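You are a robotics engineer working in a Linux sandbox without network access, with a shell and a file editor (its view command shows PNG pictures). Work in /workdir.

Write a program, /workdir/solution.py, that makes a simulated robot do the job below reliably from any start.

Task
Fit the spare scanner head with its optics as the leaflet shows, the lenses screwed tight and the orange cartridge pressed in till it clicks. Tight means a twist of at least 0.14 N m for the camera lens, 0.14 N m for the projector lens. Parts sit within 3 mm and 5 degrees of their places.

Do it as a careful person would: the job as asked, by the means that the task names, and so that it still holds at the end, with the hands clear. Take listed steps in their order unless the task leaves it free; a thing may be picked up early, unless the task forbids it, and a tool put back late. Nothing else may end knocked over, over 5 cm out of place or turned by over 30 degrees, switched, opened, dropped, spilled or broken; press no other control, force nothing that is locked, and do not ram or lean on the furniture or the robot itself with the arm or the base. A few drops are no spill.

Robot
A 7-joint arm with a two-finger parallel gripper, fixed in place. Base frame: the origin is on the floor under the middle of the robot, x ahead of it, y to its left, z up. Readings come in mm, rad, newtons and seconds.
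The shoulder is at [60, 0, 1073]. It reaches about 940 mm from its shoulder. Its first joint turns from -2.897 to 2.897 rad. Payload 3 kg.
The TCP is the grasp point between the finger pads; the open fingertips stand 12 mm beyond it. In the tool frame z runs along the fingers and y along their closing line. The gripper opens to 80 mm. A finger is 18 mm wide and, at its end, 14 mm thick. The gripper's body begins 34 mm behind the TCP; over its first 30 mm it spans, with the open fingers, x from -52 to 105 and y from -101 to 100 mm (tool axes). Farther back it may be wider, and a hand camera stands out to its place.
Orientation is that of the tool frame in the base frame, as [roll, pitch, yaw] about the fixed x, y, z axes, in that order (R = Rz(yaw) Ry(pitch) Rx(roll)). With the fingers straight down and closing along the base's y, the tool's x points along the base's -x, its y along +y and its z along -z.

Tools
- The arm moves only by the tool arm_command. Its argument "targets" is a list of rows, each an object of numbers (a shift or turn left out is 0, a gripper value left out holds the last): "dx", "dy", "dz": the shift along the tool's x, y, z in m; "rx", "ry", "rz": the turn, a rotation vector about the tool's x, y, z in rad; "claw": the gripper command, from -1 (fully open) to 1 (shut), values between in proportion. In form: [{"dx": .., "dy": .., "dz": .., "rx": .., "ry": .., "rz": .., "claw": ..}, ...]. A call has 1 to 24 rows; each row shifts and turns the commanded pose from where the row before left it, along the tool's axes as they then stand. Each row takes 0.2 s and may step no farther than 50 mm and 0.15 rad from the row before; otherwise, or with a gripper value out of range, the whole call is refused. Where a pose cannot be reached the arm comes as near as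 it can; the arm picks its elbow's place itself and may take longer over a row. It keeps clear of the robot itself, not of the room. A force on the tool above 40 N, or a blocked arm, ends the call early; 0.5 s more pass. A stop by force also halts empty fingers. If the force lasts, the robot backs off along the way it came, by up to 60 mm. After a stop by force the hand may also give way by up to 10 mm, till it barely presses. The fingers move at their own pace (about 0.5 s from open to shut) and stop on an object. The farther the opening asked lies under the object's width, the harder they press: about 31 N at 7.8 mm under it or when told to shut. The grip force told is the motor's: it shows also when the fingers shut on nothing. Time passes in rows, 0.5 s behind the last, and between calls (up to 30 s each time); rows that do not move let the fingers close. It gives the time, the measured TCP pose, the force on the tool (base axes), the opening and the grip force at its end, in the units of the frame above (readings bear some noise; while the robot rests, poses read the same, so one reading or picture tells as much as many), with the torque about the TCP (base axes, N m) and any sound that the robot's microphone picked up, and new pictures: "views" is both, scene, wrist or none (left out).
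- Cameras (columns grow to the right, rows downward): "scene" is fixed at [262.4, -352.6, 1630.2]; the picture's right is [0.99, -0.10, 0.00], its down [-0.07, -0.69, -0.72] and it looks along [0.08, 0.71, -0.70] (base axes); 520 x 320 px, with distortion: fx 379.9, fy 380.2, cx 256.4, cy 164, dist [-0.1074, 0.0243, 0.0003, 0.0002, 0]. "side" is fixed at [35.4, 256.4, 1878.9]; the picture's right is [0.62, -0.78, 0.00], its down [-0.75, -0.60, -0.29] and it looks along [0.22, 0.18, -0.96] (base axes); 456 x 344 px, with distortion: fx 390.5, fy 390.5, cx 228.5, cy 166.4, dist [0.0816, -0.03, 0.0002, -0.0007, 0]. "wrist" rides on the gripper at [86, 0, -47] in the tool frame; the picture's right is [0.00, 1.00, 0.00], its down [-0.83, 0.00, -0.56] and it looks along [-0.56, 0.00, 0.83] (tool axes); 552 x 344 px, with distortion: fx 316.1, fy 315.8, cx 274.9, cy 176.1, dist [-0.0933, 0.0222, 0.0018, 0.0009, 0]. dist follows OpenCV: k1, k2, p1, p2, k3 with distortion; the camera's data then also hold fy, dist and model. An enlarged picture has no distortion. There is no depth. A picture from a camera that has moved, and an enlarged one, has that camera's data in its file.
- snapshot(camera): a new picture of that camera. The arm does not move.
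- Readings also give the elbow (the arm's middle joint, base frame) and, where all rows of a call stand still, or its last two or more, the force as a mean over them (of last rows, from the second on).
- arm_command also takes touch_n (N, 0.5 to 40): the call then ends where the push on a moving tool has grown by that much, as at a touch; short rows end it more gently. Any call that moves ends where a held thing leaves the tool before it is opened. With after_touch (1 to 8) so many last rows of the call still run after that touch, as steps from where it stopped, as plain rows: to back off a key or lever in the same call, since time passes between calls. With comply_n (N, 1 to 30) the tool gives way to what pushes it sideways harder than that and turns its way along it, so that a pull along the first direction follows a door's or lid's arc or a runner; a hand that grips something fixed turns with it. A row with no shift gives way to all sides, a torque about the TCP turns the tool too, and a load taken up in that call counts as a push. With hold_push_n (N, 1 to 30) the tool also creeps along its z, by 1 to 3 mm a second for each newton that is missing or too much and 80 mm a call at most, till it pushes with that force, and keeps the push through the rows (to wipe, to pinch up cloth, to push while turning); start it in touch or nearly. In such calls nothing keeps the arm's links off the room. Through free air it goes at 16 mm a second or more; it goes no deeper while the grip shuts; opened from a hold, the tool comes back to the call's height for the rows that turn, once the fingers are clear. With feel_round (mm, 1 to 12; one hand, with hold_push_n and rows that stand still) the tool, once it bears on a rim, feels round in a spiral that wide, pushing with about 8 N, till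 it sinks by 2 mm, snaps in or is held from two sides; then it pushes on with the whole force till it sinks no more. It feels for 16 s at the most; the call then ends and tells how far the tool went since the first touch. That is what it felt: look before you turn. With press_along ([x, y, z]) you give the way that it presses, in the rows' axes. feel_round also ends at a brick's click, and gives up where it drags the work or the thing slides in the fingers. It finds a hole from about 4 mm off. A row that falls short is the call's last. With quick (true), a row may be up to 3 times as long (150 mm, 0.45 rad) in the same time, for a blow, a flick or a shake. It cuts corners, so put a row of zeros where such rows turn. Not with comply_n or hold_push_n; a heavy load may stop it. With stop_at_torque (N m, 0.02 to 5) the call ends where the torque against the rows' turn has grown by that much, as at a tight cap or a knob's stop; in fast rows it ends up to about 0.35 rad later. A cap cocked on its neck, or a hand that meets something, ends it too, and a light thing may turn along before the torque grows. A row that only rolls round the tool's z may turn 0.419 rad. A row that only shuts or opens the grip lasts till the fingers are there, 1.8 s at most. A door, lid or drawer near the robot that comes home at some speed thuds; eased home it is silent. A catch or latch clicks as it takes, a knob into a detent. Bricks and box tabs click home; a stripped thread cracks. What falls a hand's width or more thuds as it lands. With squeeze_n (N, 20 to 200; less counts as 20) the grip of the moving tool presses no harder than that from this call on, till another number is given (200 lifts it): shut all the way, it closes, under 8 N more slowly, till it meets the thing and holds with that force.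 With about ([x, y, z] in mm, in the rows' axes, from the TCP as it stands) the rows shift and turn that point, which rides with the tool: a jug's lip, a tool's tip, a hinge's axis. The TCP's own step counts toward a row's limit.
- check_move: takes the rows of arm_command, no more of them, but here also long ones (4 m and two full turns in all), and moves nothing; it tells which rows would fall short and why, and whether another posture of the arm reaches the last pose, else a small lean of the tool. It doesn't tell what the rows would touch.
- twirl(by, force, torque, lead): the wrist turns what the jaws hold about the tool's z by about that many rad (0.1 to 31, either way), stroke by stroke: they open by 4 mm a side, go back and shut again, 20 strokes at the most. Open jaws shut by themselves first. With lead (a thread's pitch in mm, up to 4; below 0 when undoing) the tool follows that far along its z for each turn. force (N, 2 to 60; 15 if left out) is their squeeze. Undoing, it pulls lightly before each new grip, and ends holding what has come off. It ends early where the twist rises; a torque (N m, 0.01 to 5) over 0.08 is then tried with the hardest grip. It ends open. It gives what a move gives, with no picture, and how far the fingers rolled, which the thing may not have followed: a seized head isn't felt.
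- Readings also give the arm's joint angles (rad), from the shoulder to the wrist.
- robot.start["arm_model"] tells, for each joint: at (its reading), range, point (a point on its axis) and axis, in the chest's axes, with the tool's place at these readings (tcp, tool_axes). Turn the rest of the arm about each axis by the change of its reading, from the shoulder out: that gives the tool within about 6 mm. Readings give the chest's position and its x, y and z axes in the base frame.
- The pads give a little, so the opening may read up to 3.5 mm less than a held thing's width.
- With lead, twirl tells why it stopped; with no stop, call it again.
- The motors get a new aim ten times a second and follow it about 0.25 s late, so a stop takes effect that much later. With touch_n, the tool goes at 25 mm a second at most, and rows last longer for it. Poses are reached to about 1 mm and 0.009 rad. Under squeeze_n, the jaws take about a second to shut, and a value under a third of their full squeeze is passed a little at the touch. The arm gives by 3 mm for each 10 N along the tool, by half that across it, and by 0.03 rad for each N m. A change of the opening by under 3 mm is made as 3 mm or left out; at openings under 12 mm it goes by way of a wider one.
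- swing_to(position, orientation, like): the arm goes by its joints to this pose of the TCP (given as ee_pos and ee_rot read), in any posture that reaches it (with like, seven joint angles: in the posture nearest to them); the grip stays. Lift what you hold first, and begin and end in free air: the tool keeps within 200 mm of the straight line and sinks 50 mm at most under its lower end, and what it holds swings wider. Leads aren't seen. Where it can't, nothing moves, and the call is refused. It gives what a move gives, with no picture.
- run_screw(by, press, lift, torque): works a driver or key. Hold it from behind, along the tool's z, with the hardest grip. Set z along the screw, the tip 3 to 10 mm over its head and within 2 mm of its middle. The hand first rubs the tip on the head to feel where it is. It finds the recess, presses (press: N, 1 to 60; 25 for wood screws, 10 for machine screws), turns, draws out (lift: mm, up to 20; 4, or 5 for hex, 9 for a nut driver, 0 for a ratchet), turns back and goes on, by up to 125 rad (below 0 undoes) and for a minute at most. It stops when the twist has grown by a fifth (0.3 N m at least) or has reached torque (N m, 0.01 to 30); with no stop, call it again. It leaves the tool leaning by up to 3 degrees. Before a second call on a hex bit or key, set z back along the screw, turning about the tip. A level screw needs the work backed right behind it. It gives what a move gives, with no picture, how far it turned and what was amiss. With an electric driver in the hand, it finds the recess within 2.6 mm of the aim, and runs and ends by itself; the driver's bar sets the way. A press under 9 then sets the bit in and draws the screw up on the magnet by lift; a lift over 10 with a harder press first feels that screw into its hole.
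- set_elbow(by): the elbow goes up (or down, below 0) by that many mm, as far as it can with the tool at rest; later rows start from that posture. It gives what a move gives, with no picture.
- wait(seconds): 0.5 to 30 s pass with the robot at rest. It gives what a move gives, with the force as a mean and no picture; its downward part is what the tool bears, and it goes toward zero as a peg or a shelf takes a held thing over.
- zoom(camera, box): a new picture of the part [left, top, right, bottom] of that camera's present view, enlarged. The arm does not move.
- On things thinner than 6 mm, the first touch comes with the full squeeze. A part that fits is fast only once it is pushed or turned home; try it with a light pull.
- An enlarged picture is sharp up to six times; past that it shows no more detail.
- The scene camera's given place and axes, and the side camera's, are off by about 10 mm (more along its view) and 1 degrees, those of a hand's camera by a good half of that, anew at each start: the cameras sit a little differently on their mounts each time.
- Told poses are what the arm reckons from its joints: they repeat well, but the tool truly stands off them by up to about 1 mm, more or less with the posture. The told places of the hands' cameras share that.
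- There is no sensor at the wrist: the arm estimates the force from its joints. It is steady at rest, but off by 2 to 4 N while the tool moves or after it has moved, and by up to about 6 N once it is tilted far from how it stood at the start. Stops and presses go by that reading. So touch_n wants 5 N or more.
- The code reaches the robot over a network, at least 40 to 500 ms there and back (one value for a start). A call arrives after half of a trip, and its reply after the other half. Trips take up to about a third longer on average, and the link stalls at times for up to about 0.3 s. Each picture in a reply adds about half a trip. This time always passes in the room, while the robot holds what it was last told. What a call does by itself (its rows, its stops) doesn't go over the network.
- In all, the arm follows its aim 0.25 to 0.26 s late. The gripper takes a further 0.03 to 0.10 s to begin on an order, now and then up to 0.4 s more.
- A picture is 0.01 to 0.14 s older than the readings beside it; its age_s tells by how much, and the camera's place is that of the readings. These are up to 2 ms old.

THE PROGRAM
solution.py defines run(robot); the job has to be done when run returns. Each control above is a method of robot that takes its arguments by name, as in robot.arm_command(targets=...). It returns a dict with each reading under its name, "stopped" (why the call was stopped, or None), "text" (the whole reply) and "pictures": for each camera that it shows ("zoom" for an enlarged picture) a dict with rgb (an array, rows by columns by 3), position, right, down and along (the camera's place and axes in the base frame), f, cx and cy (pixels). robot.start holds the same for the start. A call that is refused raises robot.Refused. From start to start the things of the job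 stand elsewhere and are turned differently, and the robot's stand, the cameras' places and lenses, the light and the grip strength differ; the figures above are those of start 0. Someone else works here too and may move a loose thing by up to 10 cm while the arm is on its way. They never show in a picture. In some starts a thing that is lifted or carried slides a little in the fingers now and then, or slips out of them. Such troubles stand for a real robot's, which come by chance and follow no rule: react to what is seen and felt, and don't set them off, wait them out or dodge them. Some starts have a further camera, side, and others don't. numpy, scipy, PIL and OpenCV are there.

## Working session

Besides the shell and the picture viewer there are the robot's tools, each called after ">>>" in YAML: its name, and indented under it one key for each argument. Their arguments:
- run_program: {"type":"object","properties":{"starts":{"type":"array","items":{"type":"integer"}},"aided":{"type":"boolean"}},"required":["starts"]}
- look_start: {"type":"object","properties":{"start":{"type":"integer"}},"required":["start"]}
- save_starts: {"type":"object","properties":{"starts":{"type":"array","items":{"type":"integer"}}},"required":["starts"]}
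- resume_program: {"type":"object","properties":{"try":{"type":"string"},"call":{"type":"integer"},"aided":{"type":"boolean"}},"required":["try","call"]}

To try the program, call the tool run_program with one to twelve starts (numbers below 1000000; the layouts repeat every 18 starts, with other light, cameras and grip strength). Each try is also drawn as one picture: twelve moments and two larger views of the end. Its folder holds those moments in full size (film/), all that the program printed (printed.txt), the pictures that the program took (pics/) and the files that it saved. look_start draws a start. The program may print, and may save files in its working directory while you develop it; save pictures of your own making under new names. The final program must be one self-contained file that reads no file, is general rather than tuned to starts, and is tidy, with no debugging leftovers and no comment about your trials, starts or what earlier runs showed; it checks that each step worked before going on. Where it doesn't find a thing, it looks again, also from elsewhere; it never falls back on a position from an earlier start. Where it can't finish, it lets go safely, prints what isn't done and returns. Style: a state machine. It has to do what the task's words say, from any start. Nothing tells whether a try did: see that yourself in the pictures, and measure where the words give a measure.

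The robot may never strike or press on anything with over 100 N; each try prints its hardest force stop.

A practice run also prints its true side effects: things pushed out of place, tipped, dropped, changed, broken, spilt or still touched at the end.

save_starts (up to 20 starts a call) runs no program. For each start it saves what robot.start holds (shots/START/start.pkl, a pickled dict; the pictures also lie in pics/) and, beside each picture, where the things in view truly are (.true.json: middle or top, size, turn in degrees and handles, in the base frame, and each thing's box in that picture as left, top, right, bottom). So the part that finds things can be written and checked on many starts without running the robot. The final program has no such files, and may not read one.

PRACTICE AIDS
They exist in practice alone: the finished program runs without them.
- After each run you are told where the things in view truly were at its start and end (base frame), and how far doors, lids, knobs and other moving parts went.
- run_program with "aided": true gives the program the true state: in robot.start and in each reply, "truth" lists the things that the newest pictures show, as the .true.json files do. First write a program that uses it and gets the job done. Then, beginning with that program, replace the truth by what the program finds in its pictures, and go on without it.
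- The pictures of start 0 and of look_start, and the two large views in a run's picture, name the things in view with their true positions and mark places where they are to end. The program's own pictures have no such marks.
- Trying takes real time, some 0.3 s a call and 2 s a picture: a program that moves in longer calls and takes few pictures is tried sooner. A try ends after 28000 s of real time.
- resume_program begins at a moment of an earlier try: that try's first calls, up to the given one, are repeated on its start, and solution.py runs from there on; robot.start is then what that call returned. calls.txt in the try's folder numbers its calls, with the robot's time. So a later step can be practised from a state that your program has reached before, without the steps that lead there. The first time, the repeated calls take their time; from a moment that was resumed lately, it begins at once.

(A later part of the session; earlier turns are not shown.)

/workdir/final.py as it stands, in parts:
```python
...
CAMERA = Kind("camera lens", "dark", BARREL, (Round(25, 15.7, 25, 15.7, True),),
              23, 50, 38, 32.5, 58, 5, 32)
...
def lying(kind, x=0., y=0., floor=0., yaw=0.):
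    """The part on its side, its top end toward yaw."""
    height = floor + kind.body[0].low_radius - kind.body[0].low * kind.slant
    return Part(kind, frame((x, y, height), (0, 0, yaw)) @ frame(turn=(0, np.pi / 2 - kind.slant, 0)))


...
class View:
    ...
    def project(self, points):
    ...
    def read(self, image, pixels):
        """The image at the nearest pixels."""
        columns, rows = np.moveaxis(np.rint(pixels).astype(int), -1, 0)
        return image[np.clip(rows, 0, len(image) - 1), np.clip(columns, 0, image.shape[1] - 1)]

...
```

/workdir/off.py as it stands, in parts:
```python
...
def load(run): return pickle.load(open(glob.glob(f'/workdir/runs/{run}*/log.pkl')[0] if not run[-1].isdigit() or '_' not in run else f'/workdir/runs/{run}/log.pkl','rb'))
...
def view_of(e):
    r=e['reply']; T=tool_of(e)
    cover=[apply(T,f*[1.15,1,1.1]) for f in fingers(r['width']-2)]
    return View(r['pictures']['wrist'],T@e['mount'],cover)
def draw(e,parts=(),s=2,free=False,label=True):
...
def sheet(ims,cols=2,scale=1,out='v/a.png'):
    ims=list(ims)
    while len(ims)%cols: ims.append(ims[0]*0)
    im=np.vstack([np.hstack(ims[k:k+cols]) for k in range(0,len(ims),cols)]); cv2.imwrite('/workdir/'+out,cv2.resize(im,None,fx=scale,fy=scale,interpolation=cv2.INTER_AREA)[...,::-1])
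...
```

>>> run_program:
  starts: [141,159,142,160,129,132,137,140,143,133,134,126]

```text
start 141: the program ran to its end; ended at 685 s after 385 calls; force stops 0; side effects: none; picture: runs/030_start141/film.png
truly, at the start (base frame, mm): blue filter middle [551.0, 211.0, 749.0], turned -45.0 degrees; lens hood middle [486.0, -446.0, 754.0], turned 125.0 degrees; blue filter middle [471.0, 131.0, 749.0], turned 146.0 degrees; lens hood middle [599.0, -384.0, 754.0], turned 30.0 degrees; blue filter middle [483.0, 214.0, 749.0], turned -91.0 degrees; lens hood middle [450.0, -331.0, 754.0], turned -152.0 degrees; yellow lens guard middle [426.0, -151.0, 752.0], turned -94.0 degrees; camera lens middle [552.0, 91.0, 765.0], turned 139.0 degrees; projector lens middle [689.0, 176.0, 765.0], turned -35.0 degrees; camera lens middle [448.0, 33.0, 765.0], turned -28.0 degrees; drying cartridge middle [665.0, -442.0, 751.0], turned -83.0 degrees; leaflet middle [690.0, -135.0, 958.0], turned -90.0 degrees; spare scanner head middle [550.0, -135.0, 773.0], turned -90.0 degrees
truly, at the end (base frame, mm): blue filter middle [550.0, -200.0, 804.0], turned -27.0 degrees; lens hood middle [486.0, -446.0, 754.0], turned 125.0 degrees; blue filter middle [550.0, -20.0, 804.0], turned 126.0 degrees; lens hood middle [599.0, -384.0, 754.0], turned 30.0 degrees; blue filter middle [550.0, -110.0, 804.0], turned -91.0 degrees; lens hood middle [450.0, -331.0, 754.0], turned -152.0 degrees; yellow lens guard middle [426.0, -151.0, 752.0], turned -94.0 degrees; camera lens middle [621.0, 59.0, 763.0], turned 24.0 degrees; projector lens middle [550.0, -110.0, 820.0], turned 80.0 degrees; camera lens middle [550.0, -20.0, 820.0], turned 36.0 degrees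; drying cartridge middle [665.0, -442.0, 751.0], turned -83.0 degrees; leaflet middle [690.0, -135.0, 958.0], turned -90.0 degrees; spare scanner head middle [550.0, -135.0, 773.0], turned -90.0 degrees
take: the camera lens did not come along
survey: no camera lens is to be seen
Not done: camera lens, guard, hood, hood, hood, cartridge
real 727 cpu 209 13:04:36

start 159: the program ran to its end; ended at 764 s after 500 calls; force stops 0; side effects: none; picture: runs/030_start159/film.png
truly, at the start (base frame, mm): blue filter middle [551.0, 211.0, 749.0], turned -45.0 degrees; lens hood middle [486.0, -446.0, 754.0], turned 125.0 degrees; blue filter middle [471.0, 131.0, 749.0], turned 146.0 degrees; lens hood middle [599.0, -384.0, 754.0], turned 30.0 degrees; blue filter middle [483.0, 214.0, 749.0], turned -91.0 degrees; lens hood middle [450.0, -331.0, 754.0], turned -152.0 degrees; yellow lens guard middle [426.0, -151.0, 752.0], turned -94.0 degrees; camera lens middle [552.0, 91.0, 765.0], turned 139.0 degrees; projector lens middle [689.0, 176.0, 765.0], turned -35.0 degrees; camera lens middle [448.0, 33.0, 765.0], turned -28.0 degrees; drying cartridge middle [665.0, -442.0, 751.0], turned -83.0 degrees; spare scanner head middle [550.0, -135.0, 773.0], turned -90.0 degrees; leaflet middle [690.0, -135.0, 958.0], turned -90.0 degrees
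truly, at the end (base frame, mm): blue filter middle [550.0, -200.0, 804.0], turned -27.0 degrees; lens hood middle [550.0, -110.0, 839.0], turned 125.0 degrees; blue filter middle [550.0, -21.0, 804.0], turned 132.0 degrees; lens hood middle [549.0, -201.0, 839.0], turned 26.0 degrees; blue filter middle [550.0, -111.0, 804.0], turned -91.0 degrees; lens hood middle [550.0, -21.0, 839.0], turned -152.0 degrees; yellow lens guard middle [550.0, -111.0, 807.0], turned -90.0 degrees; camera lens middle [550.0, -200.0, 820.0], turned 180.0 degrees; projector lens middle [550.0, -110.0, 820.0], turned 80.0 degrees; camera lens middle [550.0, -20.0, 820.0], turned 41.0 degrees; drying cartridge middle [550.0, -265.0, 814.0], turned -12.0 degrees; leaflet middle [690.0, -135.0, 958.0], turned -90.0 degrees; spare scanner head middle [550.0, -135.0, 773.0], turned -90.0 degrees
The head is fitted.
real 669 cpu 55 13:04:18

start 142: the program ran to its end; ended at 793 s after 562 calls; force stops 0; side effects: so dryer on the floor; picture: runs/030_start142/film.png
truly, at the start (base frame, mm): blue filter middle [229.0, -294.0, 749.0], turned 135.0 degrees; lens hood middle [208.0, -599.0, 754.0], turned -129.0 degrees; blue filter middle [407.0, -213.0, 749.0], turned -102.0 degrees; lens hood middle [140.0, -473.0, 754.0], turned -169.0 degrees; blue filter middle [494.0, -185.0, 749.0], turned 26.0 degrees; lens hood middle [179.0, -781.0, 754.0], turned -4.0 degrees; yellow lens guard middle [285.0, -336.0, 752.0], turned -140.0 degrees; camera lens middle [544.0, -233.0, 765.0], turned -121.0 degrees; projector lens middle [678.0, -248.0, 765.0], turned 120.0 degrees; camera lens middle [674.0, -96.0, 765.0], turned 125.0 degrees; drying cartridge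 middle [263.0, -660.0, 751.0], turned 129.0 degrees; spare scanner head middle [364.0, -414.0, 773.0], turned -135.0 degrees; leaflet middle [464.0, -513.0, 958.0], turned -135.0 degrees
truly, at the end (base frame, mm): blue filter middle [446.0, -332.0, 804.0], turned 135.0 degrees; lens hood middle [381.0, -396.0, 839.0], turned 176.0 degrees; blue filter middle [382.0, -396.0, 804.0], turned -103.0 degrees; lens hood middle [445.0, -332.0, 839.0], turned -169.0 degrees; blue filter middle [319.0, -460.0, 804.0], turned 31.0 degrees; lens hood middle [318.0, -460.0, 839.0], turned 1.0 degrees; yellow lens guard middle [382.0, -396.0, 807.0], turned -135.0 degrees; camera lens middle [445.0, -332.0, 820.0], turned 9.0 degrees; projector lens middle [382.0, -396.0, 820.0], turned -171.0 degrees; camera lens middle [318.0, -459.0, 820.0], turned -167.0 degrees; drying cartridge middle [-86.0, -524.0, 11.0], turned 36.0 degrees; leaflet middle [464.0, -514.0, 958.0], turned -135.0 degrees; spare scanner head middle [364.0, -413.0, 773.0], turned -135.0 degrees
set_down: the arm was stopped: stopped in row 6: the held thing left the tool; the commanded pose is now the measured one
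survey: no cartridge is to be seen
Not done: cartridge
real 646 cpu 57 13:04:58

start 160: the program ran to its end; ended at 709 s after 507 calls; force stops 0; side effects: none; picture: runs/030_start160/film.png
truly, at the start (base frame, mm): blue filter middle [229.0, -294.0, 749.0], turned 135.0 degrees; lens hood middle [208.0, -599.0, 754.0], turned -129.0 degrees; blue filter middle [407.0, -213.0, 749.0], turned -102.0 degrees; lens hood middle [140.0, -473.0, 754.0], turned -169.0 degrees; blue filter middle [494.0, -185.0, 749.0], turned 26.0 degrees; lens hood middle [179.0, -781.0, 754.0], turned -4.0 degrees; yellow lens guard middle [285.0, -336.0, 752.0], turned -140.0 degrees; camera lens middle [544.0, -233.0, 765.0], turned -121.0 degrees; projector lens middle [678.0, -248.0, 765.0], turned 120.0 degrees; camera lens middle [674.0, -96.0, 765.0], turned 125.0 degrees; drying cartridge middle [263.0, -660.0, 751.0], turned 129.0 degrees; leaflet middle [464.0, -513.0, 958.0], turned -135.0 degrees; spare scanner head middle [364.0, -414.0, 773.0], turned -135.0 degrees
truly, at the end (base frame, mm): blue filter middle [445.0, -332.0, 804.0], turned 135.0 degrees; lens hood middle [382.0, -395.0, 839.0], turned 176.0 degrees; blue filter middle [381.0, -396.0, 804.0], turned -102.0 degrees; lens hood middle [445.0, -332.0, 839.0], turned -168.0 degrees; blue filter middle [318.0, -459.0, 804.0], turned 32.0 degrees; lens hood middle [318.0, -459.0, 839.0], turned 1.0 degrees; yellow lens guard middle [382.0, -396.0, 807.0], turned -135.0 degrees; camera lens middle [445.0, -332.0, 820.0], turned -52.0 degrees; projector lens middle [381.0, -396.0, 820.0], turned -172.0 degrees; camera lens middle [318.0, -459.0, 820.0], turned -166.0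 degrees; drying cartridge middle [272.0, -505.0, 814.0], turned -21.0 degrees; leaflet middle [464.0, -514.0, 958.0], turned -135.0 degrees; spare scanner head middle [364.0, -413.0, 773.0], turned -135.0 degrees
The head is fitted.
real 612 cpu 53 13:04:38

start 129: the program ran to its end; ended at 709 s after 497 calls; force stops 0; side effects: none; picture: runs/030_start129/film.png
truly, at the start (base frame, mm): blue filter middle [678.0, 237.0, 749.0], turned -121.0 degrees; lens hood middle [472.0, -375.0, 754.0], turned -115.0 degrees; blue filter middle [516.0, 402.0, 749.0], turned 135.0 degrees; lens hood middle [445.0, -248.0, 754.0], turned 39.0 degrees; blue filter middle [552.0, 297.0, 749.0], turned 169.0 degrees; lens hood middle [567.0, -300.0, 754.0], turned 94.0 degrees; yellow lens guard middle [426.0, -21.0, 752.0], turned -81.0 degrees; camera lens middle [388.0, 325.0, 765.0], turned -132.0 degrees; projector lens middle [460.0, 196.0, 765.0], turned -118.0 degrees; camera lens middle [444.0, 420.0, 765.0], turned 132.0 degrees; drying cartridge middle [647.0, -320.0, 751.0], turned -65.0 degrees; leaflet middle [691.0, -35.0, 958.0], turned -90.0 degrees; spare scanner head middle [550.0, -35.0, 773.0], turned -90.0 degrees
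truly, at the end (base frame, mm): blue filter middle [550.0, -101.0, 804.0], turned 156.0 degrees; lens hood middle [549.0, -10.0, 839.0], turned -115.0 degrees; blue filter middle [550.0, -10.0, 804.0], turned 135.0 degrees; lens hood middle [550.0, 80.0, 839.0], turned 39.0 degrees; blue filter middle [550.0, 80.0, 804.0], turned 169.0 degrees; lens hood middle [550.0, -100.0, 839.0], turned 62.0 degrees; yellow lens guard middle [550.0, -11.0, 807.0], turned -90.0 degrees; camera lens middle [549.0, 80.0, 820.0], turned -64.0 degrees; projector lens middle [550.0, -10.0, 820.0], turned -49.0 degrees; camera lens middle [550.0, -100.0, 820.0], turned -160.0 degrees; drying cartridge middle [550.0, -165.0, 814.0], turned 46.0 degrees; leaflet middle [692.0, -35.0, 958.0], turned -90.0 degrees; spare scanner head middle [550.0, -35.0, 773.0], turned -90.0 degrees
The head is fitted.
real 607 cpu 57 13:04:36

start 132: the program ran to its end; ended at 703 s after 487 calls; force stops 0; side effects: none; picture: runs/030_start132/film.png
truly, at the start (base frame, mm): blue filter middle [378.0, 577.0, 749.0], turned -114.0 degrees; lens hood middle [864.0, 371.0, 754.0], turned -24.0 degrees; blue filter middle [277.0, 605.0, 749.0], turned -143.0 degrees; lens hood middle [648.0, 210.0, 754.0], turned -1.0 degrees; blue filter middle [185.0, 653.0, 749.0], turned 177.0 degrees; lens hood middle [802.0, 191.0, 754.0], turned 61.0 degrees; yellow lens guard middle [521.0, 384.0, 752.0], turned 128.0 degrees; camera lens middle [171.0, 731.0, 765.0], turned 60.0 degrees; projector lens middle [439.0, 749.0, 765.0], turned -54.0 degrees; camera lens middle [273.0, 697.0, 765.0], turned 5.0 degrees; drying cartridge middle [797.0, 306.0, 751.0], turned 84.0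 degrees
truly, at the end (base frame, mm): blue filter middle [573.0, 488.0, 804.0], turned -113.0 degrees; lens hood middle [637.0, 425.0, 839.0], turned -54.0 degrees; blue filter middle [509.0, 552.0, 804.0], turned -143.0 degrees; lens hood middle [509.0, 552.0, 839.0], turned -1.0 degrees; blue filter middle [636.0, 425.0, 804.0], turned 177.0 degrees; lens hood middle [573.0, 488.0, 839.0], turned 61.0 degrees; yellow lens guard middle [573.0, 488.0, 807.0], turned 135.0 degrees; camera lens middle [636.0, 424.0, 820.0], turned 128.0 degrees; projector lens middle [573.0, 488.0, 820.0], turned 0.0 degrees; camera lens middle [509.0, 551.0, 820.0], turned 73.0 degrees; drying cartridge middle [682.0, 378.0, 814.0], turned 13.0 degrees; leaflet middle [690.0, 570.0, 958.0], turned -45.0 degrees; spare scanner head middle [590.0, 470.0, 773.0], turned -45.0 degrees
The head is fitted.
real 616 cpu 55 13:04:19

start 137: the program ran to its end; ended at 863 s after 529 calls; force stops 0; side effects: none; picture: runs/030_start137/film.png
truly, at the start (base frame, mm): blue filter middle [256.0, 612.0, 749.0], turned -159.0 degrees; lens hood middle [627.0, 331.0, 754.0], turned 125.0 degrees; blue filter middle [142.0, 796.0, 749.0], turned 133.0 degrees; lens hood middle [744.0, 340.0, 754.0], turned 77.0 degrees; blue filter middle [203.0, 671.0, 749.0], turned -95.0 degrees; lens hood middle [669.0, 191.0, 754.0], turned -159.0 degrees; yellow lens guard middle [406.0, 327.0, 752.0], turned 132.0 degrees; camera lens middle [358.0, 750.0, 765.0], turned 90.0 degrees; projector lens middle [148.0, 586.0, 765.0], turned -137.0 degrees; camera lens middle [292.0, 463.0, 765.0], turned 6.0 degrees; drying cartridge middle [708.0, 249.0, 751.0], turned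 -32.0 degrees
truly, at the end (base frame, mm): blue filter middle [367.0, 551.0, 804.0], turned -127.0 degrees; lens hood middle [431.0, 488.0, 839.0], turned 65.0 degrees; blue filter middle [495.0, 424.0, 804.0], turned 132.0 degrees; lens hood middle [495.0, 425.0, 839.0], turned 17.0 degrees; blue filter middle [431.0, 488.0, 804.0], turned -64.0 degrees; lens hood middle [368.0, 552.0, 839.0], turned -159.0 degrees; yellow lens guard middle [431.0, 489.0, 807.0], turned 135.0 degrees; camera lens middle [495.0, 424.0, 820.0], turned 80.0 degrees; projector lens middle [431.0, 488.0, 820.0], turned -69.0 degrees; camera lens middle [367.0, 551.0, 820.0], turned 75.0 degrees; drying cartridge middle [541.0, 378.0, 814.0], turned 37.0 degrees; leaflet middle [548.0, 570.0, 958.0], turned -45.0 degrees; spare scanner head middle [449.0, 470.0, 773.0], turned -45.0 degrees
take: the camera lens did not come along
The head is fitted.
real 771 cpu 93 13:04:18

start 140: the program ran to its end; ended at 846 s after 560 calls; force stops 0; side effects: none; picture: runs/030_start140/film.png
truly, at the start (base frame, mm): blue filter middle [424.0, 651.0, 749.0], turned 164.0 degrees; lens hood middle [594.0, 211.0, 754.0], turned -100.0 degrees; blue filter middle [391.0, 808.0, 749.0], turned -130.0 degrees; lens hood middle [840.0, 271.0, 754.0], turned -40.0 degrees; blue filter middle [312.0, 701.0, 749.0], turned -41.0 degrees; lens hood middle [649.0, 138.0, 754.0], turned 178.0 degrees; yellow lens guard middle [435.0, 333.0, 752.0], turned -44.0 degrees; camera lens middle [298.0, 567.0, 765.0], turned 98.0 degrees; projector lens middle [265.0, 761.0, 765.0], turned -29.0 degrees; camera lens middle [170.0, 629.0, 765.0], turned 17.0 degrees; drying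 cartridge middle [521.0, 350.0, 751.0], turned -75.0 degrees
truly, at the end (base frame, mm): blue filter middle [537.0, 452.0, 804.0], turned -178.0 degrees; lens hood middle [474.0, 516.0, 839.0], turned -100.0 degrees; blue filter middle [601.0, 389.0, 804.0], turned 143.0 degrees; lens hood middle [601.0, 389.0, 839.0], turned -35.0 degrees; blue filter middle [474.0, 516.0, 804.0], turned -68.0 degrees; lens hood middle [538.0, 452.0, 839.0], turned 177.0 degrees; yellow lens guard middle [538.0, 452.0, 807.0], turned -45.0 degrees; camera lens middle [601.0, 389.0, 820.0], turned 167.0 degrees; projector lens middle [537.0, 452.0, 820.0], turned 41.0 degrees; camera lens middle [473.0, 516.0, 820.0], turned 86.0 degrees; drying cartridge middle [647.0, 343.0, 814.0], turned 121.0 degrees; leaflet middle [654.0, 534.0, 958.0], turned -45.0 degrees; spare scanner head middle [555.0, 434.0, 773.0], turned -45.0 degrees
The head is fitted.
real 718 cpu 83 13:04:56

start 143: the program ran to its end; ended at 1150 s after 606 calls; force stops 0; side effects: none; picture: runs/030_start143/film.png
truly, at the start (base frame, mm): blue filter middle [462.0, 291.0, 749.0], turned 17.0 degrees; lens hood middle [630.0, -185.0, 754.0], turned 46.0 degrees; blue filter middle [754.0, 362.0, 749.0], turned -88.0 degrees; lens hood middle [719.0, -306.0, 754.0], turned 34.0 degrees; blue filter middle [579.0, 325.0, 749.0], turned -56.0 degrees; lens hood middle [496.0, -295.0, 754.0], turned 139.0 degrees; yellow lens guard middle [457.0, 52.0, 752.0], turned -92.0 degrees; camera lens middle [711.0, 461.0, 765.0], turned 118.0 degrees; projector lens middle [556.0, 437.0, 765.0], turned -145.0 degrees; camera lens middle [466.0, 517.0, 765.0], turned 60.0 degrees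; drying cartridge middle [511.0, -188.0, 751.0], turned 14.0 degrees; leaflet middle [741.0, 65.0, 958.0], turned -90.0 degrees; spare scanner head middle [600.0, 65.0, 773.0], turned -90.0 degrees
truly, at the end (base frame, mm): blue filter middle [600.0, 180.0, 804.0], turned 17.0 degrees; lens hood middle [600.0, 89.0, 839.0], turned -13.0 degrees; blue filter middle [600.0, 0.0, 804.0], turned -180.0 degrees; lens hood middle [600.0, 0.0, 839.0], turned 37.0 degrees; blue filter middle [600.0, 90.0, 804.0], turned -23.0 degrees; lens hood middle [599.0, 180.0, 839.0], turned 139.0 degrees; yellow lens guard middle [600.0, 89.0, 807.0], turned -90.0 degrees; camera lens middle [600.0, 0.0, 820.0], turned -22.0 degrees; projector lens middle [600.0, 90.0, 820.0], turned -78.0 degrees; camera lens middle [600.0, 180.0, 820.0], turned 129.0 degrees; drying cartridge middle [600.0, -65.0, 814.0], turned 60.0 degrees; leaflet middle [742.0, 65.0, 958.0], turned -90.0 degrees; spare scanner head middle [600.0, 65.0, 773.0], turned -90.0 degrees
bring: the arm was stopped: stopped in row 3: the held thing left the tool; the commanded pose is now the measured one
bring: the arm was stopped: stopped in row 4: the held thing left the tool; the commanded pose is now the measured one
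The head is fitted.
real 965 cpu 162 13:04:55

start 133: the program ran to its end; ended at 895 s after 519 calls; force stops 0; side effects: none; picture: runs/030_start133/film.png
truly, at the start (base frame, mm): blue filter middle [244.0, 552.0, 749.0], turned 97.0 degrees; lens hood middle [683.0, 271.0, 754.0], turned -177.0 degrees; blue filter middle [285.0, 680.0, 749.0], turned 69.0 degrees; lens hood middle [460.0, 226.0, 754.0], turned -20.0 degrees; blue filter middle [71.0, 656.0, 749.0], turned -106.0 degrees; lens hood middle [533.0, 185.0, 754.0], turned 133.0 degrees; yellow lens guard middle [319.0, 397.0, 752.0], turned -43.0 degrees; camera lens middle [204.0, 627.0, 765.0], turned -154.0 degrees; projector lens middle [188.0, 767.0, 765.0], turned -97.0 degrees; camera lens middle [121.0, 598.0, 765.0], turned -104.0 degrees; drying cartridge middle [277.0, 329.0, 751.0], turned -45.0 degrees; leaflet middle [513.0, 534.0, 958.0], turned -45.0 degrees; spare scanner head middle [414.0, 435.0, 773.0], turned -45.0 degrees
truly, at the end (base frame, mm): blue filter middle [332.0, 516.0, 804.0], turned 147.0 degrees; lens hood middle [460.0, 389.0, 839.0], turned 165.0 degrees; blue filter middle [459.0, 389.0, 804.0], turned 41.0 degrees; lens hood middle [333.0, 517.0, 839.0], turned -6.0 degrees; blue filter middle [396.0, 452.0, 804.0], turned -138.0 degrees; lens hood middle [396.0, 452.0, 839.0], turned 133.0 degrees; yellow lens guard middle [396.0, 453.0, 807.0], turned -45.0 degrees; camera lens middle [460.0, 389.0, 820.0], turned -85.0 degrees; projector lens middle [396.0, 452.0, 820.0], turned -29.0 degrees; camera lens middle [332.0, 516.0, 820.0], turned -34.0 degrees; drying cartridge middle [506.0, 343.0, 814.0], turned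 131.0 degrees; leaflet middle [513.0, 534.0, 958.0], turned -45.0 degrees; spare scanner head middle [414.0, 435.0, 773.0], turned -45.0 degrees
The head is fitted.
real 708 cpu 61 13:04:53

start 134: the program ran to its end; ended at 923 s after 523 calls; force stops 0; side effects: none; picture: runs/030_start134/film.png
truly, at the start (base frame, mm): blue filter middle [356.0, 712.0, 749.0], turned -19.0 degrees; lens hood middle [592.0, 249.0, 754.0], turned 122.0 degrees; blue filter middle [310.0, 666.0, 749.0], turned -66.0 degrees; lens hood middle [858.0, 272.0, 754.0], turned 141.0 degrees; blue filter middle [279.0, 612.0, 749.0], turned 18.0 degrees; lens hood middle [684.0, 177.0, 754.0], turned -168.0 degrees; yellow lens guard middle [466.0, 383.0, 752.0], turned -42.0 degrees; camera lens middle [303.0, 491.0, 765.0], turned 138.0 degrees; projector lens middle [374.0, 631.0, 765.0], turned 95.0 degrees; camera lens middle [217.0, 700.0, 765.0], turned 106.0 degrees; drying cartridge middle [632.0, 122.0, 751.0], turned 27.0 degrees; leaflet middle [619.0, 570.0, 958.0], turned -45.0 degrees; spare scanner head middle [520.0, 470.0, 773.0], turned -45.0 degrees
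truly, at the end (base frame, mm): blue filter middle [566.0, 424.0, 804.0], turned 45.0 degrees; lens hood middle [439.0, 552.0, 839.0], turned 122.0 degrees; blue filter middle [502.0, 488.0, 804.0], turned -47.0 degrees; lens hood middle [565.0, 424.0, 839.0], turned 142.0 degrees; blue filter middle [438.0, 551.0, 804.0], turned 5.0 degrees; lens hood middle [502.0, 488.0, 839.0], turned -168.0 degrees; yellow lens guard middle [502.0, 488.0, 807.0], turned -45.0 degrees; camera lens middle [438.0, 551.0, 820.0], turned -148.0 degrees; projector lens middle [502.0, 487.0, 820.0], turned 140.0 degrees; camera lens middle [565.0, 424.0, 820.0], turned 174.0 degrees; drying cartridge middle [611.0, 378.0, 814.0], turned 84.0 degrees; leaflet middle [619.0, 570.0, 958.0], turned -45.0 degrees; spare scanner head middle [519.0, 470.0, 773.0], turned -45.0 degrees
take: the projector lens did not come along
The head is fitted.
real 768 cpu 117 13:04:35

start 126: the program ran to its end; ended at 711 s after 483 calls; force stops 0; side effects: none; picture: runs/030_start126/film.png
truly, at the start (base frame, mm): blue filter middle [98.0, 796.0, 749.0], turned 40.0 degrees; lens hood middle [672.0, 114.0, 754.0], turned 137.0 degrees; blue filter middle [185.0, 694.0, 749.0], turned -174.0 degrees; lens hood middle [681.0, 220.0, 754.0], turned 163.0 degrees; blue filter middle [69.0, 646.0, 749.0], turned -105.0 degrees; lens hood middle [592.0, 261.0, 754.0], turned -145.0 degrees; yellow lens guard middle [356.0, 259.0, 752.0], turned -34.0 degrees; camera lens middle [134.0, 463.0, 765.0], turned 73.0 degrees; projector lens middle [208.0, 619.0, 765.0], turned -10.0 degrees; camera lens middle [93.0, 568.0, 765.0], turned -152.0 degrees; drying cartridge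 middle [500.0, 122.0, 751.0], turned -119.0 degrees; spare scanner head middle [378.0, 400.0, 773.0], turned -45.0 degrees; leaflet middle [478.0, 499.0, 958.0], turned -45.0 degrees
truly, at the end (base frame, mm): blue filter middle [424.0, 354.0, 804.0], turned 40.0 degrees; lens hood middle [360.0, 416.0, 839.0], turned 137.0 degrees; blue filter middle [361.0, 417.0, 804.0], turned -178.0 degrees; lens hood middle [424.0, 353.0, 839.0], turned 163.0 degrees; blue filter middle [297.0, 481.0, 804.0], turned -110.0 degrees; lens hood middle [296.0, 481.0, 839.0], turned -154.0 degrees; yellow lens guard middle [361.0, 418.0, 807.0], turned -45.0 degrees; camera lens middle [297.0, 481.0, 820.0], turned 143.0 degrees; projector lens middle [360.0, 417.0, 820.0], turned 58.0 degrees; camera lens middle [424.0, 354.0, 820.0], turned -82.0 degrees; drying cartridge middle [470.0, 308.0, 814.0], turned 86.0 degrees; leaflet middle [478.0, 501.0, 958.0], turned -44.0 degrees; spare scanner head middle [378.0, 399.0, 773.0], turned -45.0 degrees
The head is fitted.
real 601 cpu 49 13:04:18
```

```bash
cd /workdir && for s in 141 142; do echo "=========== $s"; grep -v "check every" runs/030_start$s/trace.txt | grep -n -B22 -A3 '!!'  | cut -c1-170; done; python3 - <<'E'
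from off import *
L=load('030_start141')
es=[e for e in L if e['state']=='survey' and e['step']==5]
p=lying(CAMERA,71,194)
sel=[e for e in es if view_of(e).read(view_of(e).free,view_of(e).project(p.middle))>0]
print([(e['n'],round(norm(view_of(e).eye-p.middle))) for e in sel])
ims=[]
for e in sel:
    v=view_of(e); c=v.project(p.middle).round().astype(int); im=np.pad(draw(e,s=1),((60,60),(60,60),(0,0)))[c[1]:c[1]+120,c[0]:c[0]+120]
    im=cv2.resize(im,None,fx=2,fy=2,interpolation=cv2.INTER_CUBIC); cv2.putText(im,str(e['n']),(4,14),0,.5,(255,255,0),1); ims.append(im)
sheet(ims,cols=5)
E
```

```text
=========== 141
315-  #257 t385 n23 [0.1 25.0 99.4 | 0.391 0.000 -0.001] F[-0.4, 0.8, 0.9] Tz-0.09 w36.9 q7 -0.71 {'stop_at_torque': 0.35} row 17: the torque grew by the amount asked; th
316-  #258 t386 n1 [0.1 25.0 99.4 | 0.390 0.002 -0.001] F[-0.6, 0.0, 1.0] Tz0.4 w36.9 q7 -0.71   
317-  #259 t386 n1 [0.3 25.0 99.4 | 0.381 0.002 0.001] F[0.6, -0.8, 2.2] Tz0.82 w36.9 q7 -0.70   
318-  #260 t388 n1 [0.3 25.0 99.4 | 0.353 -0.000 -0.000] F[0.6, 0.2, 0.1] Tz-0.11 w47.8 q7 -0.68   
319-   turned 18.87 centre [-0.25 24.91]
320-== next_step step 4 cpu 39
321-  #261 t389 n3 [-0.2 25.3 159.4 | 0.353 -0.000 -0.000] F[0.6, 2.0, 0.5] Tz0.09 w47.8 q7 -0.62   
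322-== choose step 5 cpu 39
323-  #263 t392 n5 [3.6 225.1 159.4 | 0.475 0.002 0.004] F[0.0, 0.9, 1.8] Tz0.0 w53.8 q7 -0.30   
324-  #264 t393 n1 [3.4 225.7 139.3 | 0.475 0.002 0.004] F[-0.1, 3.0, 1.5] Tz0.05 w53.8 q7 -0.31   
325-== sight step 5 cpu 39
326-  #265 t394 n1 [3.3 225.4 139.4 | 0.475 0.002 0.004] F[-0.1, 3.1, 1.3] Tz0.04 w53.8 q7 -0.31 {'views': 'wrist'}  
327-   track True 1.0 [0.1  0.24 0.  ]
328-  #266 t396 n2 [2.7 226.6 80.9 | 0.475 -0.002 -0.001] F[-0.2, 1.4, 1.4] Tz0.01 w53.8 q7 -0.33   
329-  #267 t397 n1 [2.5 226.8 81.0 | 0.477 -0.003 0.000] F[-0.2, 1.4, 1.2] Tz0.0 w53.8 q7 -0.33 {'views': 'wrist'}  
330-   track True 1.0 [0.07 0.34 0.  ]
331-   target camera lens [  2.31 226.51  25.  ] [0. 0. 1.] fit [  2.31 226.51  44.5    0.48  -0.     0.  ] 38 16
332-== take step 5 cpu 40
333-  #268 t400 n10 [2.8 226.8 44.2 | 0.477 -0.003 0.000] F[-1.1, 2.2, 2.4] Tz0.14 w53.8 q7 -0.34 {'touch_n': 8}  
334-  #269 t402 n1 [2.7 226.8 44.2 | 0.477 -0.003 0.000] F[-1.0, 2.7, 2.4] Tz0.13 w37.2 q7 -0.34   
335-  #270 t404 n12 [2.9 227.2 85.0 | 0.477 0.003 0.004] F[1.2, 1.5, 1.8] Tz-0.25 w0.0 q7 -0.32 {'touch_n': 8} row 11: the held thing left the tool; the commanded pose is
336-  #271 t405 n1 [2.9 227.2 84.9 | 0.477 0.003 0.004] F[1.3, 1.6, 1.5] Tz-0.25 w53.8 q7 -0.32   
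337:   !! Setback('the camera lens did not come along')
338-== recover step 5 cpu 40
339-  #272 t406 n1 [2.9 227.1 84.9 | 0.477 0.003 0.004] F[1.3, 1.6, 1.5] Tz-0.24 w53.8 q7 -0.32   
340-  #273 t407 n3 [2.5 227.4 145.1 | 0.477 0.003 0.004] F[0.2, 1.0, -0.6] Tz-0.13 w53.8 q7 -0.30   
=========== 142
561-== choose step 10 cpu 53
562-  #445 t663 n1 [-20.0 -65.3 185.5 | 0.001 0.000 0.002] F[0.4, 1.0, -0.7] Tz0.07 w50.2 q7 -0.31   
563-  #446 t664 n6 [-20.7 -151.5 185.3 | -0.604 0.311 -0.088] F[0.4, 0.0, -0.4] Tz0.1 w50.2 q7 -0.01   
564-  #447 t666 n6 [-19.5 -238.7 185.2 | -1.200 0.614 -0.166] F[-0.3, -0.2, -1.4] Tz0.16 w50.2 q7 0.26   
565-  #448 t668 n6 [-20.7 -325.8 184.7 | -1.804 0.925 -0.253] F[0.8, -1.0, -2.1] Tz0.22 w50.2 q7 0.55   
566-  #449 t670 n2 [65.8 -326.7 185.9 | -1.807 0.922 -0.250] F[-1.6, -2.3, -2.6] Tz0.16 w50.2 q7 0.71   
567-  #450 t672 n3 [66.1 -325.9 77.8 | -1.805 0.922 -0.250] F[-0.2, -2.0, -3.2] Tz0.18 w50.2 q7 0.61   
568-== sight step 10 cpu 55
569-  #451 t673 n1 [66.0 -325.9 77.8 | -1.807 0.922 -0.250] F[-0.3, -2.1, -3.1] Tz0.19 w50.2 q7 0.61 {'views': 'wrist'}  
570-   track True 1.0 [ 0.23 -0.11  0.  ]
571-  #452 t674 n2 [91.0 -285.3 42.9 | -1.806 0.923 -0.250] F[-1.3, -2.1, -2.3] Tz0.21 w50.2 q7 0.60   
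572-  #453 t675 n1 [90.9 -285.3 42.6 | -1.808 0.922 -0.250] F[-1.5, -1.9, -2.6] Tz0.21 w50.2 q7 0.60 {'views': 'wrist'}  
573-   track True 0.94 [ 0.24 -0.15  0.  ]
574-   target cartridge [ 103.13 -246.71   11.52] [ 0.26 -0.96  0.08] shift [ 106.84 -260.16   21.73   -1.8     0.92   -0.25] 24 26.0
575-== take step 10 cpu 55
576-  #454 t678 n10 [106.0 -260.6 21.4 | -1.806 0.924 -0.250] F[-0.9, -1.2, -2.7] Tz0.25 w50.2 q7 0.59 {'touch_n': 8}  
577-  #455 t680 n1 [105.6 -263.0 21.9 | -1.805 0.914 -0.250] F[-4.0, -4.3, -2.7] Tz0.19 w24.5 q7 0.59   
578-  #456 t682 n10 [96.3 -276.6 57.0 | -1.803 0.918 -0.250] F[-1.4, -1.6, -0.5] Tz0.17 w24.7 q7 0.61 {'touch_n': 8}  
579-   held [ 2.05 -0.   19.85] [-0.54  0.   -0.84]
580-== set_down step 10 cpu 55
581-  #458 t684 n1 [96.3 -276.7 56.9 | -1.803 0.918 -0.250] F[-0.6, -1.9, -0.7] Tz0.2 w24.5 q7 0.61   
582-  #459 t686 n6 [-90.3 -320.3 57.9 | -1.276 0.920 -0.005] F[0.0, -3.7, -1.1] Tz0.29 w0.0 q7 0.18  row 6: the held thing left the tool; the commanded pose is now t 
583:   !! Setback('the arm was stopped: stopped in row 6: the held thing left the tool; the commanded pose is now the measured one')
584-== recover step 10 cpu 56
585-  #460 t686 n1 [-90.0 -320.2 57.7 | -1.279 0.920 -0.004] F[-0.9, -3.7, -2.1] Tz0.21 w0.0 q7 0.18   
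586-  #461 t688 n3 [-76.5 -366.1 94.0 | -1.280 0.920 -0.000] F[-0.3, -1.7, -1.9] Tz0.07 w0.0 q7 0.28   ['heard: thud']
[(281, 447), (285, 413), (289, 449), (293, 377), (296, 328), (300, 408), (304, 520), (308, 580), (328, 320), (362, 322), (366, 393)]
```

View /workdir/v/a.png

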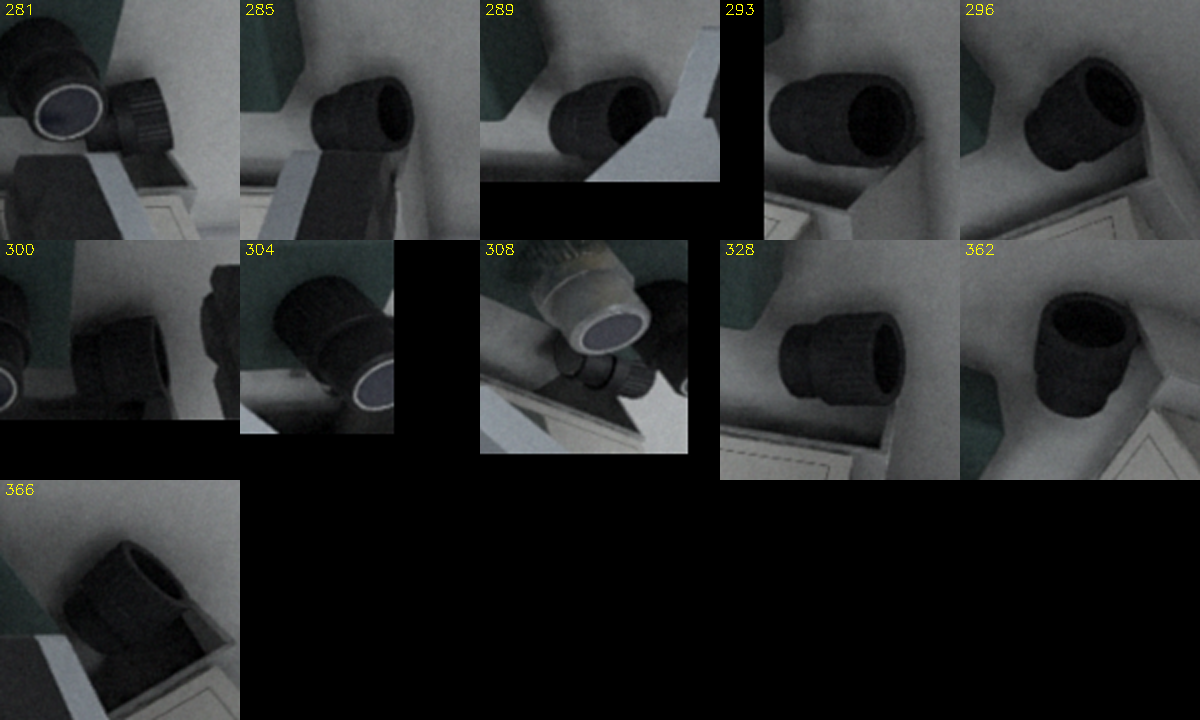

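```bash
cd /workdir && ls && wc -l src/*.py && cat build.sh && cat src/a_base.py
```

```text
__pycache__
build.sh
cal1.npy
col.pkl
e1.py
e10.py
e11.py
e12.py
e13.py
e14.py
e15.py
e16.py
e17.py
e2.py
e3.py
e4.py
e5.py
e6.py
e7.py
e8.py
e9.py
ed.py
final.py
fk.py
geo.py
keep.py
last.sh
mont.py
off.py
p1.txt
p2.txt
pics
plan_test.py
prof
runs
sab.sh
shots
slides.py
solution.py
src
src_v1
src_v2
src_v3
src_v4
src_v5
start0
t1.py
t10.py
t11.py
t12.py
t13.py
t14.py
t15.py
t16.py
t17.py
t18.py
t19.py
t2.py
t20.py
t21.py
t22.py
t23.py
t24.py
t25.py
t26.py
t27.py
t28.py
t29.py
t3.py
t4.py
t5.py
t6.py
t7.py
t8.py
t9.py
tr.py
tv1.py
tv2.py
v
xlib.py
  231 src/a_base.py
  328 src/b_vision.py
  240 src/c_arm.py
  257 src/d_plan.py
   73 src/dev.py
  422 src/e_job.py
   24 src/x1.py
   35 src/x2.py
   46 src/x3.py
   29 src/x4.py
   20 src/x5.py
 1705 total
#!/bin/bash
cd /workdir; cat src/a_base.py src/b_vision.py src/c_arm.py src/d_plan.py src/e_job.py > final.py
if [ "$1" = final ]; then cp final.py solution.py; else cat final.py src/dev.py > solution.py; fi
python3 -m py_compile solution.py && wc -l solution.py
"""Fit the spare scanner head: filters, lenses, guard, hoods and drying cartridge.

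Lengths are in mm and angles in rad. Places are kept in the bench frame: its origin is on
the table under the middle of the head, x points to the wall, y to the left and z up.
A tool pose is [x, y, z, yaw, pitch, roll]; with all angles zero the fingers point down and
the hand camera is on the robot's side, and a positive pitch raises that camera.
"""
from contextlib import suppress
from dataclasses import dataclass
from functools import cached_property
from itertools import combinations, islice, product

import cv2
import numpy as np
from numpy.linalg import inv, norm
from scipy.ndimage import gaussian_filter1d, map_coordinates
from scipy.optimize import least_squares
from scipy.spatial.transform import Rotation


class Setback(Exception):
    """A step did not go as it should; the program takes stock and tries again."""


# ---------------------------------------------------------------- geometry

UP, YAW, PITCH = np.eye(6)[2:5]


def frame(position=(0, 0, 0), turn=(0, 0, 0)):
    matrix = np.eye(4)
    matrix[:3, :3] = Rotation.from_rotvec(turn).as_matrix()
    matrix[:3, 3] = position
    return matrix


def apply(matrix, points):
    return np.asarray(points, float) @ matrix[:3, :3].T + matrix[:3, 3]


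def nudged(matrix, change):
    """The frame shifted by change[:3] and turned about its own origin by change[3:6]."""
    result = frame(matrix[:3, 3] + change[:3], change[3:6])
    result[:3, :3] = result[:3, :3] @ matrix[:3, :3]
    return result


def tool_frame(pose):
    matrix = frame(pose[:3])
    matrix[:3, :3] = Rotation.from_euler("ZYX", [pose[3], np.pi + pose[4], pose[5]]).as_matrix()
    return matrix


def tool_pose(matrix, near_yaw):
    yaw, pitch, roll = Rotation.from_matrix(np.diag([-1., 1, -1]) @ matrix[:3, :3]).as_euler("ZYX")
    return np.r_[matrix[:3, 3], near_yaw + wrap(-yaw - near_yaw), pitch, roll]


def wrap(angle):
    return (angle + np.pi) % (2 * np.pi) - np.pi


def heading(vector):
    return np.arctan2(vector[1], vector[0])


def between(start, goal, step, turn):
    """Evenly spaced poses after start, up to goal."""
    change = goal - start
    angle = np.hypot(change[4], abs(change[3]) + abs(change[5]))
    count = max(1, int(np.ceil(max(norm(change[:3]) / step, angle / turn))))
    return [start + change * (k + 1) / count for k in range(count)]


@dataclass
class Solid:
    """A box or, with two half sizes (radius and half height), a cylinder."""
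    place: np.ndarray
    half: tuple

    def distance(self, points):
        local = np.abs((points - self.place[:3, 3]) @ self.place[:3, :3])
        if len(self.half) == 2:
            local = np.stack([np.hypot(local[..., 0], local[..., 1]), local[..., 2]], -1)
        outside = local - self.half
        return norm(np.maximum(outside, 0), axis=-1) + np.minimum(outside.max(-1), 0)

    def skin(self, spacing=12):
        """Points spread over the surface."""
        half = self.half if len(self.half) == 3 else (self.half[0], *self.half)
        grid = np.array(list(product(*(np.linspace(-h, h, int(2 * h / spacing) + 2) for h in half))))
        points = grid[np.isclose(np.abs(grid), half).any(1)]
        if len(self.half) == 2:
            points[:, :2] /= np.maximum(norm(points[:, :2], axis=1, keepdims=True) / half[0], 1)
        return apply(self.place, points)


def box(x, y, z):
    spans = np.array([x, y, z], float)
    return Solid(frame(spans.mean(1)), tuple(np.ptp(spans, axis=1) / 2))


# ---------------------------------------------------------------- the things of the job

@dataclass(frozen=True)
class Round:
    """A cone, a hole through one, or a flat disc, about the z axis of a part."""
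    low: float
    low_radius: float
    high: float
    high_radius: float
    hole: bool = False
    offset: float = 0.


@dataclass(frozen=True)
class Kind:
    name: str
    colour: str
    body: tuple         # Rounds, with heights from the middle of the part
    marks: tuple        # Rounds that are looked for besides
    radius: float
    height: float
    width: float = 0.   # between the pads
    tips: float = 0.    # height of the fingertips over the underside, in the grip
    seat: float = 0.    # height of the underside once the part is set in
    entry: float = 0.   # how far above that it can catch on a rim
    rim: float = 0.     # the opening at which the fingertips bear on its top edge
    slant: float = 0.   # by how much its axis rises when it lies on its side


BARREL = (Round(-25, 23, 5, 23), Round(5, 19, 23.5, 19))
FILTER = Kind("filter", "blue", (Round(-9, 12.5, 9, 12.5),), (), 12.5, 18, 25, 10, 55, 8, 19)
CAMERA = Kind("camera lens", "dark", BARREL, (Round(25, 15.7, 25, 15.7, True),),
              23, 50, 38, 32.5, 58, 5, 32)
PROJECTOR = Kind("projector lens", "grey", BARREL, (Round(25, 15, 25, 15), Round(-25, 17.3, -25, 17.3)),
                 23, 50, 38, 32.5, 58, 5, 32)
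HOOD = Kind("hood", "dark", (Round(-14, 23.5, 14, 27),), (), 27, 28, 53, 14, 85, 20, 44, 0.125)
CARTRIDGE = Kind("cartridge", "orange", (Round(-19, 10, 7, 10), Round(7, 12, 19, 12)), (),
                 12, 38, 24, 26, 55, 12, 0, 0.08)
GUARD = Kind("guard", "yellow", (), tuple(Round(-12, radius, -4, radius, radius < 25, offset)
                                          for offset in (-90, 0, 90) for radius in (24, 29.5)),
             29.5, 24, 12, 15, 55, 50)
GUARD_RING = Kind("guard ring", "yellow", (), GUARD.marks[2:4], 29.5, 24)
MOUNT = Kind("mount", "bright", (), (Round(0, 17, 0, 17), Round(0, 13, 0, 13, True)), 17, 0)
LENSES = (CAMERA, PROJECTOR)

USUAL_TABLE_HEIGHT = 740
TABLE_HALF, HEAD_HALF = (200, 545), (45, 160)
HEAD_HEIGHT, MOUNT_HEIGHT, MOUNT_PITCH = 55, 62, 90
MOUNTS_Y, PORT_Y = (115, 25, -65), -130
TAB_OFFSET, TAB_LENGTH = 45, 24
THREAD, THREAD_DEPTH = 3 * 2 * np.pi, 3
FURNITURE = (
    box((-45, 45), (-160, 160), (0, HEAD_HEIGHT)),                      # head
    *(Solid(frame((0, y, 59)), (17, 4)) for y in MOUNTS_Y),
    Solid(frame((0, PORT_Y, 61)), (16, 6)),
    box((85, 200), (-223, 223), (0, 70)),                               # shelf
    Solid(frame((143, 0, 215), (0, 0.34, 0)), (15, 213, 160)),          # leaflet
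    box((200, 600), (-900, 900), (0, 900)),                             # wall
)


@dataclass(eq=False)
class Part:
    kind: Kind
    place: np.ndarray       # origin in its middle, z along its axis
    support: float = 1.     # share of its outline that lies on edges in the picture

    @property
    def middle(self):
        return self.place[:3, 3]

    @property
    def axis(self):
        return self.place[:3, 2]

    @property
    def upright(self):
        return self.axis[2] > 0.7

    @property
    def on_side(self):
        return abs(self.axis[2]) <= 0.7

    @property
    def looks(self):
        """The colour and the Rounds to find it by. Silver hardly shows, so dark glass serves if it can."""
        if self.kind is PROJECTOR and self.upright:
            return "dark", self.kind.marks[:1]
        return self.kind.colour, self.kind.body + self.kind.marks

    def solids(self):
        if self.kind is GUARD:
            return [Solid(self.place @ frame((0, 0, -8)), (30, 120, 4)),
                    Solid(self.place, (6, 56, 12))]
        return [Solid(self.place @ frame((0, 0, (piece.low + piece.high) / 2)),
                      (piece.high_radius, (piece.high - piece.low) / 2)) for piece in self.kind.body]

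    def skin(self):
        return np.vstack([solid.skin(8) for solid in self.solids()])

    def seen_from(self, matrix):
        return Part(self.kind, matrix @ self.place)

    def matches(self, other):
        """Whether the other is this very part, but for errors of measuring. A filter's ends are alike."""
        along = self.axis @ other.axis
        return (other.kind is self.kind and norm(self.middle - other.middle) < 8
                and (abs(along) if self.kind is FILTER else along) > 0.7)

    def settled(self):
        """How the part comes to rest when it is let go on the table."""
        kind, (x, y, _) = self.kind, self.middle
        if self.on_side:
            return lying(kind, x, y, yaw=heading(self.axis))
        return standing(kind, x, y, yaw=heading(self.place[:, 0])) if self.upright else upended(kind, x, y)


def standing(kind, x=0., y=0., floor=0., yaw=0.):
    return Part(kind, frame((x, y, floor + kind.height / 2), (0, 0, yaw)))


def upended(kind, x=0., y=0., floor=0.):
    return Part(kind, frame((x, y, floor + kind.height / 2), (np.pi, 0, 0)))


def lying(kind, x=0., y=0., floor=0., yaw=0.):
    """The part on its side, its top end toward yaw."""
    height = floor + kind.body[0].low_radius - kind.body[0].low * kind.slant
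    return Part(kind, frame((x, y, height), (0, 0, yaw)) @ frame(turn=(0, np.pi / 2 - kind.slant, 0)))
```

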